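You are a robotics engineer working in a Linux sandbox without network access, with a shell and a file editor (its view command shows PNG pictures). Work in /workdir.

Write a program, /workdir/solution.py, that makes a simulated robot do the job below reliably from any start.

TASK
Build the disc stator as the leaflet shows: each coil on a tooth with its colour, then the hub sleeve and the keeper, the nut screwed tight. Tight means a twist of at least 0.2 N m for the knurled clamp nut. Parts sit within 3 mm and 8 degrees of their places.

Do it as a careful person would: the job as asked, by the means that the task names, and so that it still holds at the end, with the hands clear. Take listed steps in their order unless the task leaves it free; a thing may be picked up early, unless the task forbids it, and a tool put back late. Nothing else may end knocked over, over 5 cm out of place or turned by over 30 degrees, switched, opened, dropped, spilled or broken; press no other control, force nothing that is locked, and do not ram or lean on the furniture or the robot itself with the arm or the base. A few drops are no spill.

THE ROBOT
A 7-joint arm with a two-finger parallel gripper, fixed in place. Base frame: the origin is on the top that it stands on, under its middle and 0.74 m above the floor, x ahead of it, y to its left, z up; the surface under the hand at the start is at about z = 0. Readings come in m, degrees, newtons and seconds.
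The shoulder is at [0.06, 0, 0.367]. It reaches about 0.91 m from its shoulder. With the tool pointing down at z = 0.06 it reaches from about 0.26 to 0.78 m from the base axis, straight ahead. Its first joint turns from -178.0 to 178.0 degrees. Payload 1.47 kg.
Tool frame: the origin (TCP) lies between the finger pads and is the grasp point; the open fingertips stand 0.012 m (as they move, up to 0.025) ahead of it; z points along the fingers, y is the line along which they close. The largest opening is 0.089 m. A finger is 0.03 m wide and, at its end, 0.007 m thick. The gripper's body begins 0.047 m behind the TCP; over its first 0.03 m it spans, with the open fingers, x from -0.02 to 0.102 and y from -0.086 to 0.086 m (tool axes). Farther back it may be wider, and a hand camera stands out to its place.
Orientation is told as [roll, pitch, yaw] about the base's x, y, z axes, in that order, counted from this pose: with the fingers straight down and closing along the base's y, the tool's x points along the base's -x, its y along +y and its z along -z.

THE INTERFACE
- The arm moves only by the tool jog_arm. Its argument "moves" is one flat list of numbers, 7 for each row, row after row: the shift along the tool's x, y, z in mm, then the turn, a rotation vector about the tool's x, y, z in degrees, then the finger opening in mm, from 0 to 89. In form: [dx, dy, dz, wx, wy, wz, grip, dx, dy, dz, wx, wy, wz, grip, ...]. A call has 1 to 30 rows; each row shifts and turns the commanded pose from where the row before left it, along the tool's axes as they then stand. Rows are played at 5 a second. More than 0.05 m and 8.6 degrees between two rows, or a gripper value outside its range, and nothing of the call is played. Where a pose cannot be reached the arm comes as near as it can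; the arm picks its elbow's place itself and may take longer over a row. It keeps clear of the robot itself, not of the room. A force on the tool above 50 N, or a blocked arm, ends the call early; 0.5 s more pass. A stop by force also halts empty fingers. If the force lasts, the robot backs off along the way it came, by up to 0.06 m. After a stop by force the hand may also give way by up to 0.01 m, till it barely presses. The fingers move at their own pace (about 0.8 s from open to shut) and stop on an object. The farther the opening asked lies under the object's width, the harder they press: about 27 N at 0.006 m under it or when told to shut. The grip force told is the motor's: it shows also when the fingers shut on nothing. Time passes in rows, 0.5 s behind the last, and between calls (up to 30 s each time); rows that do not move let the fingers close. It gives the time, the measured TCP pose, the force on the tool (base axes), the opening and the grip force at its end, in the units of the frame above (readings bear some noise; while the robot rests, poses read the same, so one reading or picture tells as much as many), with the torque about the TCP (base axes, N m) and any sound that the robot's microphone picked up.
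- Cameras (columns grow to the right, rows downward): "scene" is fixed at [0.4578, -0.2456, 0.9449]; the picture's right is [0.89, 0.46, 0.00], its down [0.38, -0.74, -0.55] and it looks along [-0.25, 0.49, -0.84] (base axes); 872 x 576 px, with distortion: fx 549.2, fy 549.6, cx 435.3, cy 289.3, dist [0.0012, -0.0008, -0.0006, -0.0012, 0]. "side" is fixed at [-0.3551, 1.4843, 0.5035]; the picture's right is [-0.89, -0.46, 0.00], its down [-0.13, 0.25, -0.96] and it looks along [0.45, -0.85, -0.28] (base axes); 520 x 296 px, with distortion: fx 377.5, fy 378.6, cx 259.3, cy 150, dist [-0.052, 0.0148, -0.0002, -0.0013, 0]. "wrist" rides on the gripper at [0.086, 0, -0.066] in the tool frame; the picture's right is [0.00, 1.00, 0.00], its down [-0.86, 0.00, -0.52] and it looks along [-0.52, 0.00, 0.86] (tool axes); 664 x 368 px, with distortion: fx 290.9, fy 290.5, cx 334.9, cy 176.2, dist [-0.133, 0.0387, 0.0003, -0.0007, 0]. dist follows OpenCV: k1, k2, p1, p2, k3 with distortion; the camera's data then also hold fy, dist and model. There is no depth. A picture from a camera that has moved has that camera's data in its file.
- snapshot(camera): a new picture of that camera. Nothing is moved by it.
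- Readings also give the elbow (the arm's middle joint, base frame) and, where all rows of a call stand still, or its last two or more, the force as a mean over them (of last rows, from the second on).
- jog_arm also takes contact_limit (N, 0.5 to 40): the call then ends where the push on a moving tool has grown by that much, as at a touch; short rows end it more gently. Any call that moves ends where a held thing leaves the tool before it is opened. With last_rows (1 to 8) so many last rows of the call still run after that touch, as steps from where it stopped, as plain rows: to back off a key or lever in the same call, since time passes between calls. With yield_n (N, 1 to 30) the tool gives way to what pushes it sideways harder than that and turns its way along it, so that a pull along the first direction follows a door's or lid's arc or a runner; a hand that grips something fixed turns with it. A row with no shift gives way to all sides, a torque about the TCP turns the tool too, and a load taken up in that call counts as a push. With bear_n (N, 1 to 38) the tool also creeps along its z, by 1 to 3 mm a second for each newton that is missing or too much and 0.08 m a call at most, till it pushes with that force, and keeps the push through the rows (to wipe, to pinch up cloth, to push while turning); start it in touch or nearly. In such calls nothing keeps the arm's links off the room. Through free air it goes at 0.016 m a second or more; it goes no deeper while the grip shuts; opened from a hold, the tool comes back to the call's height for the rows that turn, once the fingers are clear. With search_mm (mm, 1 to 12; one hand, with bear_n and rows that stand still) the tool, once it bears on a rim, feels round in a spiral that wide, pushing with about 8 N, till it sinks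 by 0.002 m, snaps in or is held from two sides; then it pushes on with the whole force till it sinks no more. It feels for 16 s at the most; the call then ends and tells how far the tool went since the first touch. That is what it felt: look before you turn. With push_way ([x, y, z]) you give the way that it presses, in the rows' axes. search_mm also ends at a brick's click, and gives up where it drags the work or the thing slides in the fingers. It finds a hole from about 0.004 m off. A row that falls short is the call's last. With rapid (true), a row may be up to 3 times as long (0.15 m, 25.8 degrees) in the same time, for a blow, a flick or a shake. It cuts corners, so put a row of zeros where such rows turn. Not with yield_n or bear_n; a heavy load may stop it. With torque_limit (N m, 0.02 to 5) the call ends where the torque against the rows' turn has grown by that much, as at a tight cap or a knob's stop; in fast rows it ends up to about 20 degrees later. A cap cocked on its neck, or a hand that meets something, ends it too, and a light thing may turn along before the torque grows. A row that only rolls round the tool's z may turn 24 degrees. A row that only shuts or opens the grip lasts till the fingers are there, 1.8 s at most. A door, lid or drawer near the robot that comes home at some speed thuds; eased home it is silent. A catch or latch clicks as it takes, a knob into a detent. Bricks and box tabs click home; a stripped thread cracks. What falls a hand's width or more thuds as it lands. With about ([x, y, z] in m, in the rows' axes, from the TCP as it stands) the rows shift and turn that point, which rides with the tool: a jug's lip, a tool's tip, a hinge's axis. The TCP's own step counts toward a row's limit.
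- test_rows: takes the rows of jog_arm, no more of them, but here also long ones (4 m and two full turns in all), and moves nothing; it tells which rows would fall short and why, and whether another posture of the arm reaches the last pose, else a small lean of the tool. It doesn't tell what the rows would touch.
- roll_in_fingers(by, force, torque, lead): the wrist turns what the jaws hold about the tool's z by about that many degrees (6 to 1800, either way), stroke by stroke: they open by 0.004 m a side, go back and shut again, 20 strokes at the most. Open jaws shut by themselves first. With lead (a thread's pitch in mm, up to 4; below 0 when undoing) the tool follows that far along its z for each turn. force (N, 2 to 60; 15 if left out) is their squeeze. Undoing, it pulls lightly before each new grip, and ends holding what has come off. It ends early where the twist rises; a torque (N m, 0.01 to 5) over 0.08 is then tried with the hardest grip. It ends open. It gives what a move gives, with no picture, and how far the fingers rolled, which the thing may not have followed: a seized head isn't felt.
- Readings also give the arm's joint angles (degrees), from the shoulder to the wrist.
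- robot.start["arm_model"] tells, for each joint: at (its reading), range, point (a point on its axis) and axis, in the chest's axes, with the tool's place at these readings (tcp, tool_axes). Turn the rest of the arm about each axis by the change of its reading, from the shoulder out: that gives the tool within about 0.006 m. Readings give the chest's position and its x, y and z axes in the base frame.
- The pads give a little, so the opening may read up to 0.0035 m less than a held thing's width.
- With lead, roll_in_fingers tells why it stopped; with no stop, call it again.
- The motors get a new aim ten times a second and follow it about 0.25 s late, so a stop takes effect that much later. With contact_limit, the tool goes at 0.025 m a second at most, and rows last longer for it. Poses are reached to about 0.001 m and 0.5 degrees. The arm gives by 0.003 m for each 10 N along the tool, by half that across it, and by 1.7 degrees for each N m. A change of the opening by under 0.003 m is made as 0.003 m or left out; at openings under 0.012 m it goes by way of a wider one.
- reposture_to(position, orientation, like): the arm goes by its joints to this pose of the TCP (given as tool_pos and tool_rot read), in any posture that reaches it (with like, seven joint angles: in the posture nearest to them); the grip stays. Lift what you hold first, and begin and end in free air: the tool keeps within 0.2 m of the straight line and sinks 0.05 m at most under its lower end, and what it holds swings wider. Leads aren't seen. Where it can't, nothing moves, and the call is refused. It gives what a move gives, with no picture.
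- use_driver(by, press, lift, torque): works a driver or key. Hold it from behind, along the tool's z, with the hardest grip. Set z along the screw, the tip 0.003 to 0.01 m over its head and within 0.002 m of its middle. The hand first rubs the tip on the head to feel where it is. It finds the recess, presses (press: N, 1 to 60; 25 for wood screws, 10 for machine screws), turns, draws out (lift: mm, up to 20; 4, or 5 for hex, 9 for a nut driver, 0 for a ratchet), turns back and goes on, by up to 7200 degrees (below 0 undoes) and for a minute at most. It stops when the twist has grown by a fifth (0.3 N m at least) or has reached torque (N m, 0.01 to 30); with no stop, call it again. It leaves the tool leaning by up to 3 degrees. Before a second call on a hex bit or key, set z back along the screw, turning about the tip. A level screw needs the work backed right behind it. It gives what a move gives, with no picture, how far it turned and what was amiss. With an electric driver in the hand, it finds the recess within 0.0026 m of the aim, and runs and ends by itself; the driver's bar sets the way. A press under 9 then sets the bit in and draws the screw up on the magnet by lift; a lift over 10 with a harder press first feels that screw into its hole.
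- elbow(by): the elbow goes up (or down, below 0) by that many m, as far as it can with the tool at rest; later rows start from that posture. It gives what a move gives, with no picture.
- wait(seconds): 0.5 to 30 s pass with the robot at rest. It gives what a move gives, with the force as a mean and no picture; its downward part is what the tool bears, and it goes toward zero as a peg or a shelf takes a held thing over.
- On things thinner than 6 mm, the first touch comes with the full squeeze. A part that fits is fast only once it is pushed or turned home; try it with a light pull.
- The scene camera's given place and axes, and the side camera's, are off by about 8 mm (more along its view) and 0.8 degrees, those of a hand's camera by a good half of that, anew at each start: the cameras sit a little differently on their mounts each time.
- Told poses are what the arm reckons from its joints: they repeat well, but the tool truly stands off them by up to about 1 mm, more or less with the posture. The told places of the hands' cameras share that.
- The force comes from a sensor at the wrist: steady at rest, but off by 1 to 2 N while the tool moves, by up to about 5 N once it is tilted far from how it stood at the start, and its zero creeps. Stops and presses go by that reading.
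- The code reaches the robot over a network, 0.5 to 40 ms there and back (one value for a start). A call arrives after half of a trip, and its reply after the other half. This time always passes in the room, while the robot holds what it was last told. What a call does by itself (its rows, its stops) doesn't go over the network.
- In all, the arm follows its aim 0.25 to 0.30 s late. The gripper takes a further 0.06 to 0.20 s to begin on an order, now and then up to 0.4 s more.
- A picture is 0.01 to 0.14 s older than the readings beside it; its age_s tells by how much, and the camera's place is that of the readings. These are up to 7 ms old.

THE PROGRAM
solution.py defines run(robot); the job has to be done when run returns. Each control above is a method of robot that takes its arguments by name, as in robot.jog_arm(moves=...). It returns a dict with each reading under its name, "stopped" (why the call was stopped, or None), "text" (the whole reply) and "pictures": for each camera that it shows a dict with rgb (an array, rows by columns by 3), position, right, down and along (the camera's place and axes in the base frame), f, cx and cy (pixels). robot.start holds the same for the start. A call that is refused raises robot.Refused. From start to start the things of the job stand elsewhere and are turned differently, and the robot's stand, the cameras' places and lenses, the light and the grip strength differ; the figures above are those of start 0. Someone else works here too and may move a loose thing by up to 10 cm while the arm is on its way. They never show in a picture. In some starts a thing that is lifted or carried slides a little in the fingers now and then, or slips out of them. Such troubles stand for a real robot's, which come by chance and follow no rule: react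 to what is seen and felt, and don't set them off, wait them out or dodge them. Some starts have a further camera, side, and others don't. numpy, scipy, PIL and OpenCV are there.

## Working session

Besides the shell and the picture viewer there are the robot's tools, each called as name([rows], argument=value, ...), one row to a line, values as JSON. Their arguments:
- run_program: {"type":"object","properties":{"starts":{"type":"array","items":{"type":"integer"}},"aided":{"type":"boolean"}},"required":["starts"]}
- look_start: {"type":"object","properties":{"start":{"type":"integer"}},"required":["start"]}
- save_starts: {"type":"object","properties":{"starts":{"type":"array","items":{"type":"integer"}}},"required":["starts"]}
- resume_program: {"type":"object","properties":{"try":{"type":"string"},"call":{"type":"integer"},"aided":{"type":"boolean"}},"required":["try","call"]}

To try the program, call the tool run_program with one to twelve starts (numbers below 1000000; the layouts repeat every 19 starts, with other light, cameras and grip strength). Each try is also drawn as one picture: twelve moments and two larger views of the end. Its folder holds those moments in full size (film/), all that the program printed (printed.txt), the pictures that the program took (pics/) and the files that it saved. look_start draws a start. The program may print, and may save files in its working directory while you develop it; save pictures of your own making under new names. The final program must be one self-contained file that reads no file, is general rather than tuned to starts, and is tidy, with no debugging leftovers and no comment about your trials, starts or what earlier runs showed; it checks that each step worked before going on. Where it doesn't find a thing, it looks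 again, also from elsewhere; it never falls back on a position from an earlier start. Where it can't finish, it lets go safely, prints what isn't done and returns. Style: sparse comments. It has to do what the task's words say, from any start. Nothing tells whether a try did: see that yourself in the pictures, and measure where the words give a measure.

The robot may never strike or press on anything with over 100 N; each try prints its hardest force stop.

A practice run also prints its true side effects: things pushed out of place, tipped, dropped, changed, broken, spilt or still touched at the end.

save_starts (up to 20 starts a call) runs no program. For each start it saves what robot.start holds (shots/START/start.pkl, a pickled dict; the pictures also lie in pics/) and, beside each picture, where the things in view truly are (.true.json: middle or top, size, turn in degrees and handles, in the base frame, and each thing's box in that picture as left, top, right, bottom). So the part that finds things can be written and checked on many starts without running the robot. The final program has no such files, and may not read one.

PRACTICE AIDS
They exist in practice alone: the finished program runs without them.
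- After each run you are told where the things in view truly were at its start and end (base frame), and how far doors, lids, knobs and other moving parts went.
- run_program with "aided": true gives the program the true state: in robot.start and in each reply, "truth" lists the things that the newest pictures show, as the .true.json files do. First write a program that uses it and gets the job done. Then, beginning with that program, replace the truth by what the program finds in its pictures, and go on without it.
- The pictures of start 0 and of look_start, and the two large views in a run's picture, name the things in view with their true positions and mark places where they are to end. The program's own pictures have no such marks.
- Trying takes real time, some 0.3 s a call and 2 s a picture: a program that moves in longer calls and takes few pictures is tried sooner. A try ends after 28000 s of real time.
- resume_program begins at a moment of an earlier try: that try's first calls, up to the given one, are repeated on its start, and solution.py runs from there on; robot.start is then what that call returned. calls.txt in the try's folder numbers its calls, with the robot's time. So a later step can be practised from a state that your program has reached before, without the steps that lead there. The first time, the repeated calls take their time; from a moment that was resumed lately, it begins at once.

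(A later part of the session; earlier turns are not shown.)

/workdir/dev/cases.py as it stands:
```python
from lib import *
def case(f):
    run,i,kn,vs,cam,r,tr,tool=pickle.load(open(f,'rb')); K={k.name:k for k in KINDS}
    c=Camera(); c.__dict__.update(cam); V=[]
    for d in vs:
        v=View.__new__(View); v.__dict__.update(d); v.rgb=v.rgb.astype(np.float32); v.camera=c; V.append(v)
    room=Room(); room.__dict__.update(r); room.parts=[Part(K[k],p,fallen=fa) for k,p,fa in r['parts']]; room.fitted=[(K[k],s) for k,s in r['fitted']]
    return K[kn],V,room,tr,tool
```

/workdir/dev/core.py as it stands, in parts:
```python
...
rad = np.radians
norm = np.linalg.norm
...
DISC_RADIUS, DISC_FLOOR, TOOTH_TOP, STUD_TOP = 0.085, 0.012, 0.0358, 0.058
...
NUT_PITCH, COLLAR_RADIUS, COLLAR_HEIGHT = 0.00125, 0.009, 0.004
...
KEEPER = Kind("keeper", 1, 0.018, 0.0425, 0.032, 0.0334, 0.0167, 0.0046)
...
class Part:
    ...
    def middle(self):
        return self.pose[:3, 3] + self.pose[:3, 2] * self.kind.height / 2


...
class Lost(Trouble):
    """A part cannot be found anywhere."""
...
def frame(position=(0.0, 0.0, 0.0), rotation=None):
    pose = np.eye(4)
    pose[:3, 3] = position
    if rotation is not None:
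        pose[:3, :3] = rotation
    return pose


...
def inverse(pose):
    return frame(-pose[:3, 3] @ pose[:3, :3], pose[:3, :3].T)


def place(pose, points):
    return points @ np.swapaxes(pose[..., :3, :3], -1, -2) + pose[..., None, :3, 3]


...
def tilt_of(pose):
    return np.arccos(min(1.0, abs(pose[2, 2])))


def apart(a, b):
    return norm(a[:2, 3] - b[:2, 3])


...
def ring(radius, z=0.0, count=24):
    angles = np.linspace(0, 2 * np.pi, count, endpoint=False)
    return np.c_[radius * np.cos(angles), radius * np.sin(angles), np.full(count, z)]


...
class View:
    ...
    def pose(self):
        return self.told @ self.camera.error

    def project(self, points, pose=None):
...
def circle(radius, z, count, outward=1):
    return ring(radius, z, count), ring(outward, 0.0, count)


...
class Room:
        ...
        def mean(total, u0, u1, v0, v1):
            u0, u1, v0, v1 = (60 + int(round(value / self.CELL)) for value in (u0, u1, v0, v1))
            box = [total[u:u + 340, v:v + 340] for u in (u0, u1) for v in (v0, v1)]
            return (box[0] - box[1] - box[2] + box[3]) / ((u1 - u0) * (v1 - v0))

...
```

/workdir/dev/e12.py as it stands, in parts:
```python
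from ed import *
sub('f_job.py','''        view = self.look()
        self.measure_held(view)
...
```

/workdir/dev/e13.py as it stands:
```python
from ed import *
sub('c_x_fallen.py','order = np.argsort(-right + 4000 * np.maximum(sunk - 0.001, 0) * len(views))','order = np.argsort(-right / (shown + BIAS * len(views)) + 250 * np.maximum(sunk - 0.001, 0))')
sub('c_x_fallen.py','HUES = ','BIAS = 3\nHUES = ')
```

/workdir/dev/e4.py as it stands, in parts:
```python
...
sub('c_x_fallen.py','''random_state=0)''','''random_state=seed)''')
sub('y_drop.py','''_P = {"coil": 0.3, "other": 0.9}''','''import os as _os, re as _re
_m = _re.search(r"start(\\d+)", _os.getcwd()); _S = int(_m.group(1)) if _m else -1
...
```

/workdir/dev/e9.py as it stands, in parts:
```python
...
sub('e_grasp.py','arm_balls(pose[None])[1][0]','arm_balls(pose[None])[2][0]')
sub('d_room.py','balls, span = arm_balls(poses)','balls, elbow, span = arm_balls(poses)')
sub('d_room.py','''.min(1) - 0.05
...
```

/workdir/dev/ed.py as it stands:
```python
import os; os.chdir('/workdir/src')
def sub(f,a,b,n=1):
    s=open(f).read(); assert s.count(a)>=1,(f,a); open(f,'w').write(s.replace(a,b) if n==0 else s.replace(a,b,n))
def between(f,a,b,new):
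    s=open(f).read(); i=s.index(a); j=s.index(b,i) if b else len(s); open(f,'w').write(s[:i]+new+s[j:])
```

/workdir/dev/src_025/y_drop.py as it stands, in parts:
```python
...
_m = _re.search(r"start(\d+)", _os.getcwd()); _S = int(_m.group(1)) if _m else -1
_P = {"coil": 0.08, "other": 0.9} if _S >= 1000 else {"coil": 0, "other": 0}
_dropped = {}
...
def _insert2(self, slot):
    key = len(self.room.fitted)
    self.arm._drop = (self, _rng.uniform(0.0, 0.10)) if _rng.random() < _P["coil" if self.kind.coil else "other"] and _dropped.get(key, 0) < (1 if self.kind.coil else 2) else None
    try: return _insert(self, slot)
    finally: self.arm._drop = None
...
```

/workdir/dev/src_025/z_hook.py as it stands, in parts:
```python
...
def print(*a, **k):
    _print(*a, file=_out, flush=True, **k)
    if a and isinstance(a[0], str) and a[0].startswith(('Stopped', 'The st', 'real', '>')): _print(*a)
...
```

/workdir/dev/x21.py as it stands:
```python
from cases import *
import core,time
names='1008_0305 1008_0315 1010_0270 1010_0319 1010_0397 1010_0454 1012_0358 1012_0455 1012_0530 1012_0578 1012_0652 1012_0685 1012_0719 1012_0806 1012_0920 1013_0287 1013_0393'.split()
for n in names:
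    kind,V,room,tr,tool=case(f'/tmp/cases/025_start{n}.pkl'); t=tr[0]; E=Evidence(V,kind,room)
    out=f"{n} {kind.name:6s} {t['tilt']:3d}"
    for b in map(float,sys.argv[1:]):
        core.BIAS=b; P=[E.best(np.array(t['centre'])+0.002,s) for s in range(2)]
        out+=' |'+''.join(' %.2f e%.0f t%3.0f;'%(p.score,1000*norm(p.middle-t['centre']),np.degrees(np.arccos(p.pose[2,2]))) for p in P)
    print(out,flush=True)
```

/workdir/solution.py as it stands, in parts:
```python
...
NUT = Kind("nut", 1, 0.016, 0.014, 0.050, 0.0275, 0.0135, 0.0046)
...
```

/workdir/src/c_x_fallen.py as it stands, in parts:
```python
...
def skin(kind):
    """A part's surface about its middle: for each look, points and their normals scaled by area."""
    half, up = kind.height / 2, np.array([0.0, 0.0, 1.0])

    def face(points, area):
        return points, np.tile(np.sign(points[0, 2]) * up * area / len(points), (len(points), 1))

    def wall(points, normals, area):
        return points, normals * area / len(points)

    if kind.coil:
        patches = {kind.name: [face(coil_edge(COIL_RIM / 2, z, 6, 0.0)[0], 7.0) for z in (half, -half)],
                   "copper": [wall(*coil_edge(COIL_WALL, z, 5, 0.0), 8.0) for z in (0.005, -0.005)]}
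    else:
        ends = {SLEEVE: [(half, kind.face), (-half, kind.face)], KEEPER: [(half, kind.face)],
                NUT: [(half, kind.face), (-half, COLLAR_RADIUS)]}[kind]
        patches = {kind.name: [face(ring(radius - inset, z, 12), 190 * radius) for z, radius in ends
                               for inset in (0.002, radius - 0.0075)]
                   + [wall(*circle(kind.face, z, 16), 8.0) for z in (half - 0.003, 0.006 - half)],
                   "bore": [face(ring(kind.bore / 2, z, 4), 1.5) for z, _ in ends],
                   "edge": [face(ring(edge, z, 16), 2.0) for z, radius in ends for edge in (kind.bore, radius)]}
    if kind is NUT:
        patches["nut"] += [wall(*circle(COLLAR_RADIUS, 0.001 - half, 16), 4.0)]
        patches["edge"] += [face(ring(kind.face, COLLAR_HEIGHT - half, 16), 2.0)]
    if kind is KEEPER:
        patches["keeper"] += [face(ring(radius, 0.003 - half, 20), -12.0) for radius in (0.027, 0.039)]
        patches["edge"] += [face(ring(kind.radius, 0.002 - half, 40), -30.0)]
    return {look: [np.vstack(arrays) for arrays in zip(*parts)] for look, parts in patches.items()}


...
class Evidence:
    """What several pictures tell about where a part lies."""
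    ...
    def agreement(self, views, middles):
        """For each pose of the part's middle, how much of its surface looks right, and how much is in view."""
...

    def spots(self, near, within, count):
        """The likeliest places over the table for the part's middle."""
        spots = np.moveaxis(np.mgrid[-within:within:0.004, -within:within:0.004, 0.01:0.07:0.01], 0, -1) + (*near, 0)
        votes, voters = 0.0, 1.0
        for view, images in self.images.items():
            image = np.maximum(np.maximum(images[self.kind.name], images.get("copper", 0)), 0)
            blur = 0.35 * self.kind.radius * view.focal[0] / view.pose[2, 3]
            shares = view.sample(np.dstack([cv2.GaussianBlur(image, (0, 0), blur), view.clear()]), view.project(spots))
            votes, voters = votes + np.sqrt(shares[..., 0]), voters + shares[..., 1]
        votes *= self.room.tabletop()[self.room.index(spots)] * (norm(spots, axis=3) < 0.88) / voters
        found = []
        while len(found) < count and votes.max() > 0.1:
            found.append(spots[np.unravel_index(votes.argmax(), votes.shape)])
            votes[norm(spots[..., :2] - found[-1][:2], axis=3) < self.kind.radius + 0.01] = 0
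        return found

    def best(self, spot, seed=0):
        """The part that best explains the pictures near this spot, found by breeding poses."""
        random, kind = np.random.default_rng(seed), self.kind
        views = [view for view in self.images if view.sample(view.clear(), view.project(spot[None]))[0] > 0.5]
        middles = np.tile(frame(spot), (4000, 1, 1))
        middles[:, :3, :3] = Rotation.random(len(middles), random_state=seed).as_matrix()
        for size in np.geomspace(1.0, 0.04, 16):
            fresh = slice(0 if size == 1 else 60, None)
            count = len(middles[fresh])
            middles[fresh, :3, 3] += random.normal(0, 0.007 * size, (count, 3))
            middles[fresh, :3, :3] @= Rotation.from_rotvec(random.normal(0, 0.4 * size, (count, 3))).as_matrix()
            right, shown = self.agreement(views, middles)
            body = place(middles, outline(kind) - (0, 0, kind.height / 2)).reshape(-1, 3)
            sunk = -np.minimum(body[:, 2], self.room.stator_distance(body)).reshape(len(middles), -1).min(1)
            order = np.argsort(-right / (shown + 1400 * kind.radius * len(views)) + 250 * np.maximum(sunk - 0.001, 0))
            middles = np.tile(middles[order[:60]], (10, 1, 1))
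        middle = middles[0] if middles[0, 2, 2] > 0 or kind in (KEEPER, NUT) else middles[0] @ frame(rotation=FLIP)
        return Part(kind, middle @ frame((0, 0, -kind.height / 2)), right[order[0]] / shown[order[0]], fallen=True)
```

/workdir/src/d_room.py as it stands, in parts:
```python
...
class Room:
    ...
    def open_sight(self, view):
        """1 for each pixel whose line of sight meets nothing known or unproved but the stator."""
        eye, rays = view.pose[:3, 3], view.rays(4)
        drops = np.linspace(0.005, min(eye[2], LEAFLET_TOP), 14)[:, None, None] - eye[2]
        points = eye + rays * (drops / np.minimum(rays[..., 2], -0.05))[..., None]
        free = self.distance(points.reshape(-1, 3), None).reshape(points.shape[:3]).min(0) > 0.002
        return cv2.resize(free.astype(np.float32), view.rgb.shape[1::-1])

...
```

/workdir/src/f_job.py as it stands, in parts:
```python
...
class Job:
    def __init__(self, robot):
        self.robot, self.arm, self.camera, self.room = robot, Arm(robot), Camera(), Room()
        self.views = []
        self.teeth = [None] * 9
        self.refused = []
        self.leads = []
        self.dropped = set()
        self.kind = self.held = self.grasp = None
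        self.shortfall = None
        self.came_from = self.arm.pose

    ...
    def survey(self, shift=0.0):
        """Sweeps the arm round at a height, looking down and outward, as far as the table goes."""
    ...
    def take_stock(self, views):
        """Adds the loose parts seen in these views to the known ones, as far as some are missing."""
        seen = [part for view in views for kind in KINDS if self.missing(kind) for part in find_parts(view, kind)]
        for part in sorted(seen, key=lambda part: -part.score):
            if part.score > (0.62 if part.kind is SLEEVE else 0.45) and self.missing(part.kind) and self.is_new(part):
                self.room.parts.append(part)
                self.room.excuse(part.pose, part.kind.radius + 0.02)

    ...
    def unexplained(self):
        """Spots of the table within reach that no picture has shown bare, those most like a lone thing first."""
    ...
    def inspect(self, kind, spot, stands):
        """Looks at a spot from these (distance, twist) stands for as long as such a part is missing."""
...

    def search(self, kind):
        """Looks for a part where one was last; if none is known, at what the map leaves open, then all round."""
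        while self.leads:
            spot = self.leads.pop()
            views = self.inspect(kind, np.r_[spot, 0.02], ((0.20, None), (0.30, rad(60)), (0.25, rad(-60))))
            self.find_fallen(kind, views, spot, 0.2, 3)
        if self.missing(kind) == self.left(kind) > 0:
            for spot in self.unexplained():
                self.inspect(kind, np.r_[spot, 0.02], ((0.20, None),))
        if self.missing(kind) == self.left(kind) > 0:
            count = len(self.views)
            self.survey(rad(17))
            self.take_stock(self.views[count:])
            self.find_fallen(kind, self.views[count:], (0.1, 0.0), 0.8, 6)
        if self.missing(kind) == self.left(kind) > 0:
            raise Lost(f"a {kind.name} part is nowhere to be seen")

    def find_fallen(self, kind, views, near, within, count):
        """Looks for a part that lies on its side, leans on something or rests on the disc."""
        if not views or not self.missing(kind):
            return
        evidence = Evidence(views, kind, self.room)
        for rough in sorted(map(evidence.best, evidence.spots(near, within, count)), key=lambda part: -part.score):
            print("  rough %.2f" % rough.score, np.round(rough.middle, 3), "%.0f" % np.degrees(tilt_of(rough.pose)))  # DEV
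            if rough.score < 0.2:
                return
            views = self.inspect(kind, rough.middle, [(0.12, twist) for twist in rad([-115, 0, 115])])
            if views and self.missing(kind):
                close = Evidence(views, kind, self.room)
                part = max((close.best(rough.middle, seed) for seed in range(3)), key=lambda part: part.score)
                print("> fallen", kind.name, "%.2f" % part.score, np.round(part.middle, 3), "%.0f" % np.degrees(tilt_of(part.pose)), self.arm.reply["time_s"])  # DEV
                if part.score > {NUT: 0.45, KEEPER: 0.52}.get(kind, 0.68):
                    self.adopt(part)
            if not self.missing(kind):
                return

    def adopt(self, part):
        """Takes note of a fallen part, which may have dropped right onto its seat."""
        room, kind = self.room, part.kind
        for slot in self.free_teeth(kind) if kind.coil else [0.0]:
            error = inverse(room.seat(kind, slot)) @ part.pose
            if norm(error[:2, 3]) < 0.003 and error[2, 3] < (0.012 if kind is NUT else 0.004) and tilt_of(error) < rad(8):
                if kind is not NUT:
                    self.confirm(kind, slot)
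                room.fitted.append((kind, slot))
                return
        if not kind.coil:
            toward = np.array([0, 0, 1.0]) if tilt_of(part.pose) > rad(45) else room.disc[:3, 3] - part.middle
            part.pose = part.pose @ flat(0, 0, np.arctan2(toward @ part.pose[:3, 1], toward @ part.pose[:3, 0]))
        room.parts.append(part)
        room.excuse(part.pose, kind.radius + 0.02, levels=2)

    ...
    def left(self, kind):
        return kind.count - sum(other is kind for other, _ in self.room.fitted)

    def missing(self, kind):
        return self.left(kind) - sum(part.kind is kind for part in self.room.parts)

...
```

View /workdir/v/a.png

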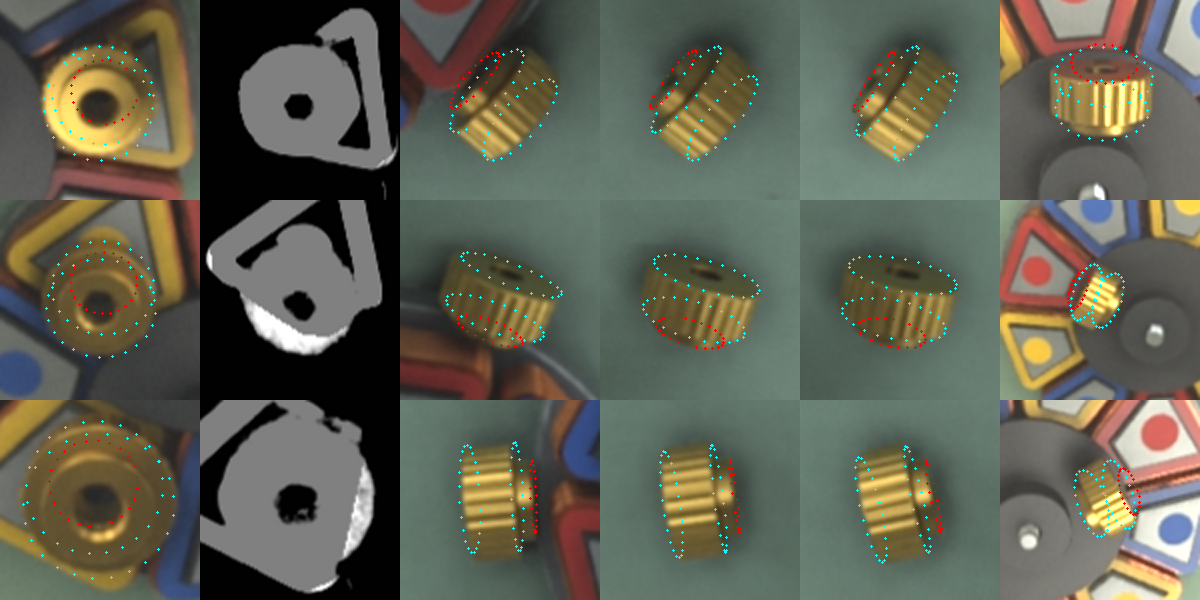

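```bash
cd /workdir/dev; cat > x23.py <<'E'
from cases import *
import time
names=sys.argv[1:] or '1007_0256 1007_0289 1008_0286 1008_0541 1010_0259 1010_0308 1010_0388 1010_0454 1010_0483 1012_0343 1012_0445 1012_0519 1012_0568 1012_0634 1012_0674 1012_0777 1013_0277 1013_0384'.split()
for n in names:
    kind,V,room,tr,tool=case(f'/tmp/cases/025_start{n}.pkl'); t=tr[0]; t0=time.time(); E=Evidence(V,kind,room)
    big=len(V)>3
    near=(0.1,0) if big else np.mean([v.pose[:2,3] for v in V],0)
    S=E.spots(near,0.8 if big else 0.25,6)
    out=f"{n} {kind.name:6s} {t['tilt']:3d}"
    for s in S:
        p=E.best(s); out+=' | %.2f e%.0f%s'%(p.score,1000*norm(p.middle-t['centre']),'D' if apart(p.pose,room.disc)<0.09 else '')
    print(out,'%.0fs'%(time.time()-t0),flush=True)
E
python3 x23.py
```

```text
1007_0256 sleeve  86 | 0.88 e579D | 0.85 e599D | 0.76 e599D | 0.88 e580D | 0.86 e579D | 0.54 e594D 11s
1007_0289 sleeve  86 | 0.87 e467 | 0.54 e475 | 0.50 e462 | 0.57 e539D | 0.29 e465 | 0.31 e465 6s
1008_0286 sleeve  90 | 0.48 e155D | 0.47 e134D | 0.47 e202D | 0.48 e206D | 0.50 e139D | 0.48 e207D 9s
1008_0541 sleeve  90 | 0.75 e3 | 0.22 e174D | 0.21 e189D | 0.20 e168D | 0.24 e208 | 0.88 e1096 12s
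1010_0259 sleeve  10 | 0.97 e1D | 0.50 e52D | 0.90 e6D | 0.61 e109D | 0.97 e1D | 0.59 e114D 8s
1010_0308 sleeve 180 | 0.97 e1D | 0.52 e39D | 0.74 e24D | 0.97 e1D | 0.53 e76D | 0.89 e4D 9s
1010_0388 keeper  21 | 0.83 e1D | 0.69 e41D | 0.21 e41D | 0.52 e23D | 1.00 e26D | 0.89 e36D 9s
1010_0454 nut     91 | 0.80 e3D | 0.91 e3D | 0.90 e3D | 0.79 e4D | 0.56 e86D | 0.40 e65D 10s
1010_0483 nut     91 | 0.66 e16D | 0.61 e6D | 0.66 e15D | 0.22 e100D | 0.81 e80D | 0.34 e131D 8s
1012_0343 sleeve 180 | 0.95 e1D | 0.95 e0D | 0.72 e27D | 0.91 e2D | 0.92 e1D | 0.56 e66D 9s
1012_0445 sleeve 180 | 0.95 e1D | 0.54 e39D | 0.95 e1D | 0.58 e82D | 0.65 e89D | 0.45 e33D 9s
1012_0519 keeper  35 | 0.72 e4D | 0.99 e33D | 0.28 e21D | 0.13 e49D | 0.43 e231 | 1.00 e26D 9s
1012_0568 keeper   9 | 0.83 e1 | 0.75 e111D | 1.00 e25 | 0.52 e125D | 0.36 e19 | 0.26 e115D 8s
1012_0634 nut     90 | 0.94 e2D | 0.56 e45D | 0.49 e147D | 0.94 e2D | 0.48 e100D | 0.48 e109D 9s
1012_0674 nut     90 | 0.90 e1 | 0.86 e1 | 0.91 e3 | 0.87 e152D | 0.73 e147D | 0.50 e193D 8s
1012_0777 nut     90 | 0.90 e1 | 0.89 e1 | 0.91 e3 | 0.69 e154D | 0.89 e1 | 0.59 e141D 8s
1013_0277 sleeve   0 | 0.95 e1D | 0.91 e1D | 0.49 e89D | 0.52 e87D | 0.94 e7D | 0.59 e97D 9s
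1013_0384 nut    180 | 0.47 e1D | 0.48 e103D | 0.50 e106D | 0.62 e85D | -0.17 e71 | 0.50 e104D 10s
```

```bash
cd /workdir/dev; cat > x24.py <<'E'
from cases import *
tiles=[]
for n in sys.argv[1:]:
    kind,V,room,tr,tool=case(f'/tmp/cases/025_start{n}.pkl'); t=tr[0]; E=Evidence(V,kind,room)
    S=E.spots(room.disc[:2,3],0.2,2); P=[E.best(s) for s in S]
    for p in P: print(n,np.round(inverse(room.disc)@np.r_[p.middle,1],3),np.round(np.degrees(tilt_of(p.pose))),'%.2f'%p.score,[np.round(E.agreement([v],(p.pose@frame((0,0,kind.height/2)))[None]),1).ravel().tolist() for v in V])
    col=[]
    for v in V:
        u=v.project(np.array([P[0].middle]))[0]; s=75
        def crop(im): return cv2.resize(cv2.getRectSubPix(np.ascontiguousarray(im,dtype=np.float32),(2*s,2*s),tuple(map(float,u))),(225,225),interpolation=cv2.INTER_CUBIC)
        a=crop(v.rgb*1.3)
        for z in (0,kind.height):
            for q in (v.project(place(P[0].pose,ring(kind.face,z,24)))-u)*1.5+112: cv2.circle(a,tuple(np.int32(q)),1,(0,255,255),-1)
        col.append(np.hstack([a,np.dstack([crop(E.images[v][kind.name]*127+128)]*3)]))
    tiles.append(np.vstack(col))
cv2.imwrite('/workdir/v/a.png',np.clip(np.hstack(tiles),0,255).astype(np.uint8)[...,::-1])
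E
python3 x24.py 1007_0256 1012_0358
```

```text
1007_0256 [ 0.004 -0.019  0.028  1.   ] 66.0 0.88 [[3.5, 3.5], [2.9, 3.6], [3.1, 4.4]]
1007_0256 [-0.004  0.009  0.027  1.   ] 74.0 0.84 [[3.6, 3.6], [2.6, 4.4], [3.5, 3.5]]
1012_0358 [0.021 0.009 0.021 1.   ] 1.0 0.96 [[9.8, 9.9], [9.6, 9.9], [9.1, 9.8]]
1012_0358 [-0.034  0.002  0.05   1.   ] 70.0 0.74 [[3.8, 5.1], [-1.5, 5.0], [-2.7, 3.4]]
```

View /workdir/v/a.png

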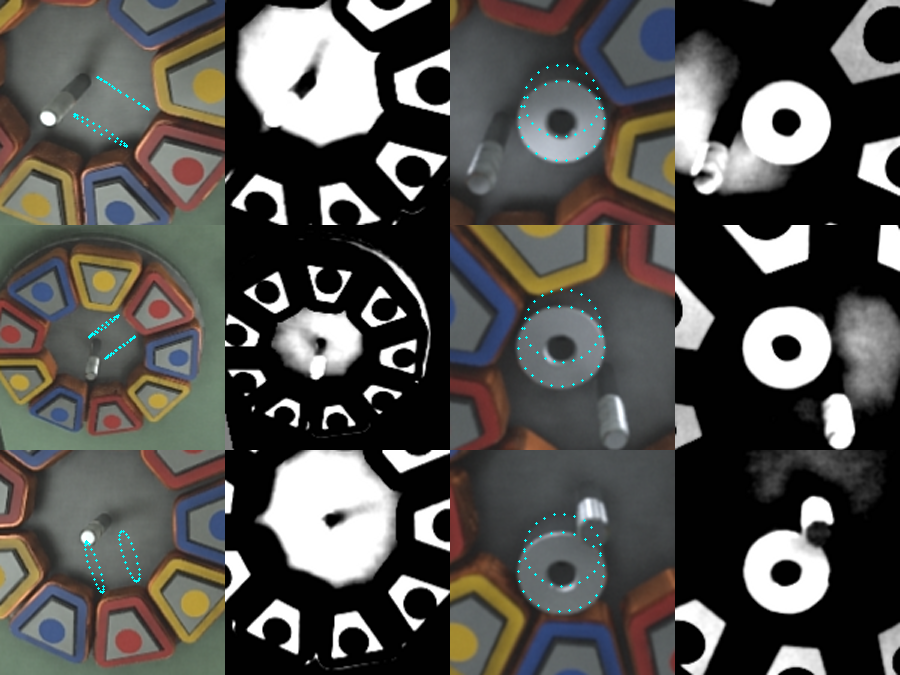

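```bash
cd /workdir/dev; cat > e14.py <<'E'
from ed import *
sub('c_x_fallen.py','''    if kind.coil:
        patches = {kind.name''','''    def rim(radius, z):
        points, outward = circle(radius, z, 24)
        return wall(points, outward + np.sign(z) * up, 2.6)

    if kind.coil:
        patches = {kind.name''')
sub('c_x_fallen.py','''"edge": [face(ring(edge, z, 16), 2.0) for z, radius in ends for edge in (kind.bore, radius)]}''','''"edge": [face(ring(kind.bore, z, 16), 2.0) for z, _ in ends] + [rim(radius, z) for z, radius in ends]}''')
sub('c_x_fallen.py','[face(ring(kind.face, COLLAR_HEIGHT - half, 16), 2.0)]','[rim(kind.face, COLLAR_HEIGHT - half)]')
sub('c_x_fallen.py','''            order = np.argsort(-right / (shown + 1400 * kind.radius * len(views)) + 250 * np.maximum(sunk - 0.001, 0))
''','''            unlikely = 250 * np.maximum(sunk - 0.001, 0) + (kind is KEEPER) * np.maximum(0.6 - middles[:, 2, 2], 0) * 5
            order = np.argsort(unlikely - right / (shown + 1400 * kind.radius * len(views)))
''')
E
PYTHONPATH=. python3 e14.py; sed -i 's/1013_0393/1013_0393 1007_0256/' x21.py; python3 x21.py 20 & python3 x23.py 1007_0256 1007_0289 1008_0286 1008_0541 1010_0308 1010_0388 1012_0519 1012_0568 1012_0674 1013_0384 > /tmp/o.txt; wait; cat /tmp/o.txt
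```

```text
1008_0305 sleeve  90 | 0.77 e3 t 82; 0.77 e2 t 82;
1008_0315 sleeve  90 | 0.64 e3 t 80; 0.65 e3 t 81;
1010_0270 sleeve  10 | 0.90 e2 t  9; 0.90 e2 t  9;
1010_0319 sleeve 180 | 0.93 e1 t  1; 0.93 e1 t  1;
1010_0397 keeper  21 | 0.83 e1 t 19; 0.83 e1 t 19;
1010_0454 nut     91 | 0.94 e1 t 94; 0.95 e1 t 95;
1012_0358 sleeve 180 | 0.96 e1 t  1; 0.96 e1 t  1;
1012_0455 sleeve 180 | 0.78 e1 t  3; 0.78 e1 t  1;
1012_0530 keeper  35 | 0.82 e1 t 32; 0.82 e1 t 33;
1012_0578 keeper   9 | 0.75 e1 t  8; 0.75 e1 t  8;
1012_0652 nut     90 | 0.89 e1 t 94; 0.89 e1 t 94;
1012_0685 nut     90 | 0.88 e1 t 93; 0.89 e1 t 92;
1012_0719 nut     90 | 0.89 e1 t 93; 0.90 e1 t 92;
1012_0806 nut     90 | 0.87 e1 t 91; 0.87 e1 t 92;
1012_0920 nut     90 | 0.87 e1 t 93; 0.87 e1 t 93;
1013_0287 sleeve   0 | 0.79 e1 t  2; 0.79 e1 t  3;
1013_0393 nut    180 | 0.44 e1 t  2; 0.45 e2 t  5;
1007_0256 sleeve  86 | 0.00 e26 t 43; 0.00 e11 t 61;
1007_0256 sleeve  86 | 0.67 e571D | 0.61 e598D | 0.59 e598D | 0.66 e571D | 0.66 e571D | 0.60 e594D 15s
1007_0289 sleeve  86 | 0.60 e469 | 0.44 e481 | 0.34 e456 | 0.59 e537D | 0.30 e465 | 0.30 e466 8s
1008_0286 sleeve  90 | 0.57 e154D | 0.45 e127D | 0.52 e201D | 0.51 e207D | 0.50 e136D | 0.49 e207D 13s
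1008_0541 sleeve  90 | 0.73 e3 | 0.24 e174D | 0.21 e151D | 0.27 e139D | 0.26 e207 | 0.70 e1125 16s
1010_0308 sleeve 180 | 0.97 e1D | 0.56 e64D | 0.76 e25D | 0.97 e1D | 0.55 e77D | 0.96 e1D 13s
1010_0388 keeper  21 | 0.84 e1D | 0.29 e28D | 0.22 e41D | 0.53 e16D | 0.31 e25D | 0.48 e20D 12s
1012_0519 keeper  35 | 0.71 e5D | 0.30 e31D | 0.23 e25D | 0.17 e47D | 0.39 e225 | 0.31 e12D 9s
1012_0568 keeper   9 | 0.83 e1 | 0.34 e124D | 0.47 e10 | 0.12 e127D | 0.29 e27 | 0.27 e121D 9s
1012_0674 nut     90 | 0.90 e2 | 0.88 e3 | 0.90 e1 | 0.85 e152D | 0.70 e146D | 0.50 e191D 8s
1013_0384 nut    180 | 0.44 e1D | 0.52 e103D | 0.47 e107D | 0.62 e81D | -0.16 e57 | 0.47 e107D 11s
```

```bash
cd /workdir/dev; cat > e15.py <<'E'
from ed import *
between('c_x_fallen.py','''        found = []
        while len(found) < count''','''    def best(''','''        found, over_disc = [], norm(spots[..., :2] - self.room.disc[:2, 3], axis=3) < DISC_RADIUS
        for share in (votes * over_disc, votes * ~over_disc):
            for _ in range(3):
                if share.max() > 0.1:
                    found.append(spots[np.unravel_index(share.argmax(), share.shape)])
                    share[norm(spots[..., :2] - found[-1][:2], axis=3) < self.kind.radius + 0.02] = 0
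        return found

''')
sub('c_x_fallen.py','''    def spots(self, near, within, count):
        """The likeliest places over the table for the part's middle."""''','''    def spots(self, near, within):
        """The likeliest places for the part's middle: some over the disc, some over the table."""''')
between('f_job.py','    def search(self, kind):','    def adopt(self','''    def search(self, kind):
        """Looks for a part where one was last; if none is known, all round, then at what the map leaves open."""
        def unknown():
            return self.missing(kind) == self.left(kind) > 0

        doubtful = []
        while self.leads:
            spot = self.leads.pop()
            views = self.inspect(kind, np.r_[spot, 0.02], ((0.20, None), (0.38, rad(60)), (0.28, rad(-60))))
            doubtful += self.find_fallen(kind, views, spot, 0.3)
        if unknown():
            count = len(self.views)
            self.survey(rad(17))
            self.take_stock(self.views[count:])
            doubtful += self.find_fallen(kind, self.views[count:], self.room.disc[:2, 3], 0.65)
        if unknown() and doubtful:
            self.adopt(max(doubtful, key=lambda part: part.score))
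        for spot in self.unexplained() if unknown() else ():
            self.inspect(kind, np.r_[spot, 0.02], ((0.20, None),))
        if unknown():
            raise Lost(f"a {kind.name} part is nowhere to be seen")

    def find_fallen(self, kind, views, near, within):
        """Looks for a part that lies on its side, leans on something or rests on the disc; returns doubtful finds."""
        if not views or not self.missing(kind):
            return []

        def merit(part):
            on_disc = apart(part.pose, self.room.disc) < DISC_RADIUS + 0.01 and kind is not KEEPER
            tried = sum(norm(part.middle - other) < 0.01 for other in self.adopted)
            return part.score - 0.2 * on_disc - 0.1 * tried

        evidence, doubtful, visited = Evidence(views, kind, self.room), [], []
        for rough in sorted(map(evidence.best, evidence.spots(near, within)), key=merit, reverse=True):
            print("  rough %.2f" % rough.score, np.round(rough.middle, 3), "%.0f" % np.degrees(tilt_of(rough.pose)))  # DEV
            if merit(rough) < 0.2 or len(visited) == 3 or any(norm(rough.middle - spot) < 0.02 for spot in visited):
                continue
            visited.append(rough.middle)
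            views = self.inspect(kind, rough.middle, [(0.12, twist) for twist in rad([-115, 0, 115])])
            if views and self.missing(kind):
                close = Evidence(views, kind, self.room)
                part = max((close.best(rough.middle, seed) for seed in range(3)), key=lambda part: part.score)
                print("> fallen", kind.name, "%.2f" % part.score, np.round(part.middle, 3), "%.0f" % np.degrees(np.arccos(part.pose[2, 2])), self.arm.reply["time_s"])  # DEV
                part.score = merit(part)
                if part.score > 0.53:
                    self.adopt(part)
                elif part.score > 0.2:
                    doubtful.append(part)
            if not self.missing(kind):
                break
        return doubtful

''')
sub('f_job.py','''        room, kind = self.room, part.kind
        for slot in self.free_teeth''','''        room, kind = self.room, part.kind
        self.adopted.append(part.middle)
        for slot in self.free_teeth''')
sub('f_job.py','''        self.dropped = set()
''','''        self.dropped = set()
        self.adopted = []
''')
E
PYTHONPATH=. python3 e15.py; sed -i 's/S=E.spots(near,0.8 if big else 0.25,6)/S=E.spots(room.disc[:2,3] if big else near,0.65 if big else 0.3)/' x23.py; sed -i 's/E.spots(room.disc\[:2,3\],0.2,2)/E.spots(room.disc[:2,3],0.5)[3:5]/' x24.py; python3 x24.py 1007_0289 & python3 x23.py 1007_0256 1008_0286 1008_0541 1010_0454 1012_0674 1013_0384; wait
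```

```text
1007_0289 [ 0.145 -0.527  0.017  1.   ] 62.0 0.71 [[3.5, 5.0], [0.0, 5.2], [-0.2, 4.0]]
1007_0289 [ 0.165 -0.499  0.064  1.   ] 62.0 0.72 [[3.2, 4.5], [0.0, 5.3], [0.0, 4.0]]
1007_0256 sleeve  86 | 0.68 e575D | 0.67 e582D | 0.63 e595D | 0.61 e471 | 0.47 e461 | 0.31 e484 9s
1008_0286 sleeve  90 | 0.43 e131D | 0.50 e188D | 0.53 e114D | 0.83 e5 | 0.63 e332 | -0.19 e244D 7s
1008_0541 sleeve  90 | 0.24 e174D | 0.30 e140D | 0.38 e210D | 0.73 e3 | 0.21 e207 | 0.82 e952 12s
1010_0454 nut     91 | 0.95 e1D | 0.57 e82D | 0.56 e63D | -0.15 e124 | 0.04 e79D | 0.35 e59D 10s
1012_0674 nut     90 | 0.76 e150D | 0.72 e146D | 0.37 e241D | 0.90 e2 | 0.85 e151D | 0.37 e241D 8s
1013_0384 nut    180 | 0.46 e0D | 0.51 e100D | 0.64 e80D | 0.49 e104D | -0.19 e45 | -0.06 e110D 10s
```

View /workdir/v/a.png

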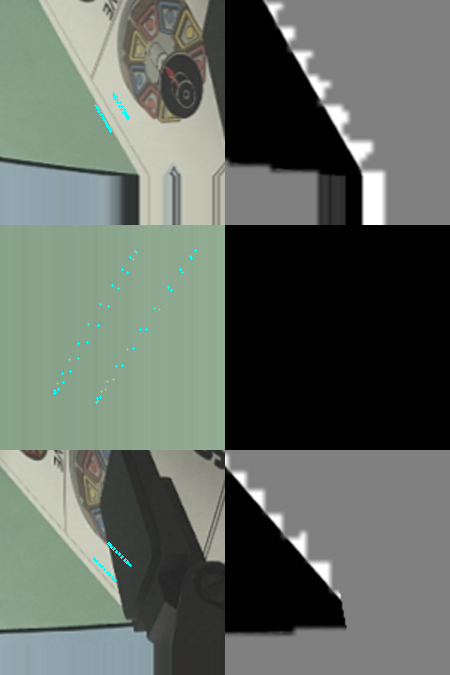

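```bash
cd /workdir/dev; cat > e16.py <<'E'
from ed import *
sub('d_room.py','''LEAFLET_TOP), 14)''','''LEAFLET_TOP), 22)''')
sub('d_room.py','''        return cv2.resize(free.astype(np.float32), view''','''        return cv2.resize(cv2.erode(free.astype(np.float32), np.ones((5, 5), np.uint8)), view''')
sub('y_drop.py','_rng.uniform(0.0, 0.10)','_rng.uniform(0.0, 0.16)')
sub('y_drop.py','(1 if self.kind.coil else 2)','(2 if self.kind is NUT else 1)')
sub('y_drop.py','"other": 0.9}','"other": 0.8}')
E
PYTHONPATH=. python3 e16.py; python3 x23.py 1007_0289 1008_0541 1008_0286; ./build.sh y_drop.py; python3 -m pyflakes ../solution.py 2>&1 | head
```

```text
1007_0289 sleeve  86 | 0.59 e538D | 0.58 e537D | 0.39 e607D | 0.00 e477 | 0.56 e539D | 0.71 e544D 7s
1008_0541 sleeve  90 | 0.24 e174D | 0.30 e140D | 0.38 e210D | 0.73 e3 | -0.15 e219D | -0.29 e185D 14s
1008_0286 sleeve  90 | 0.43 e131D | 0.50 e188D | 0.53 e114D | 0.83 e5 | -0.19 e244D | 0.83 e5 8s
1971 ../solution.py
python3.13: No module named pyflakes
```

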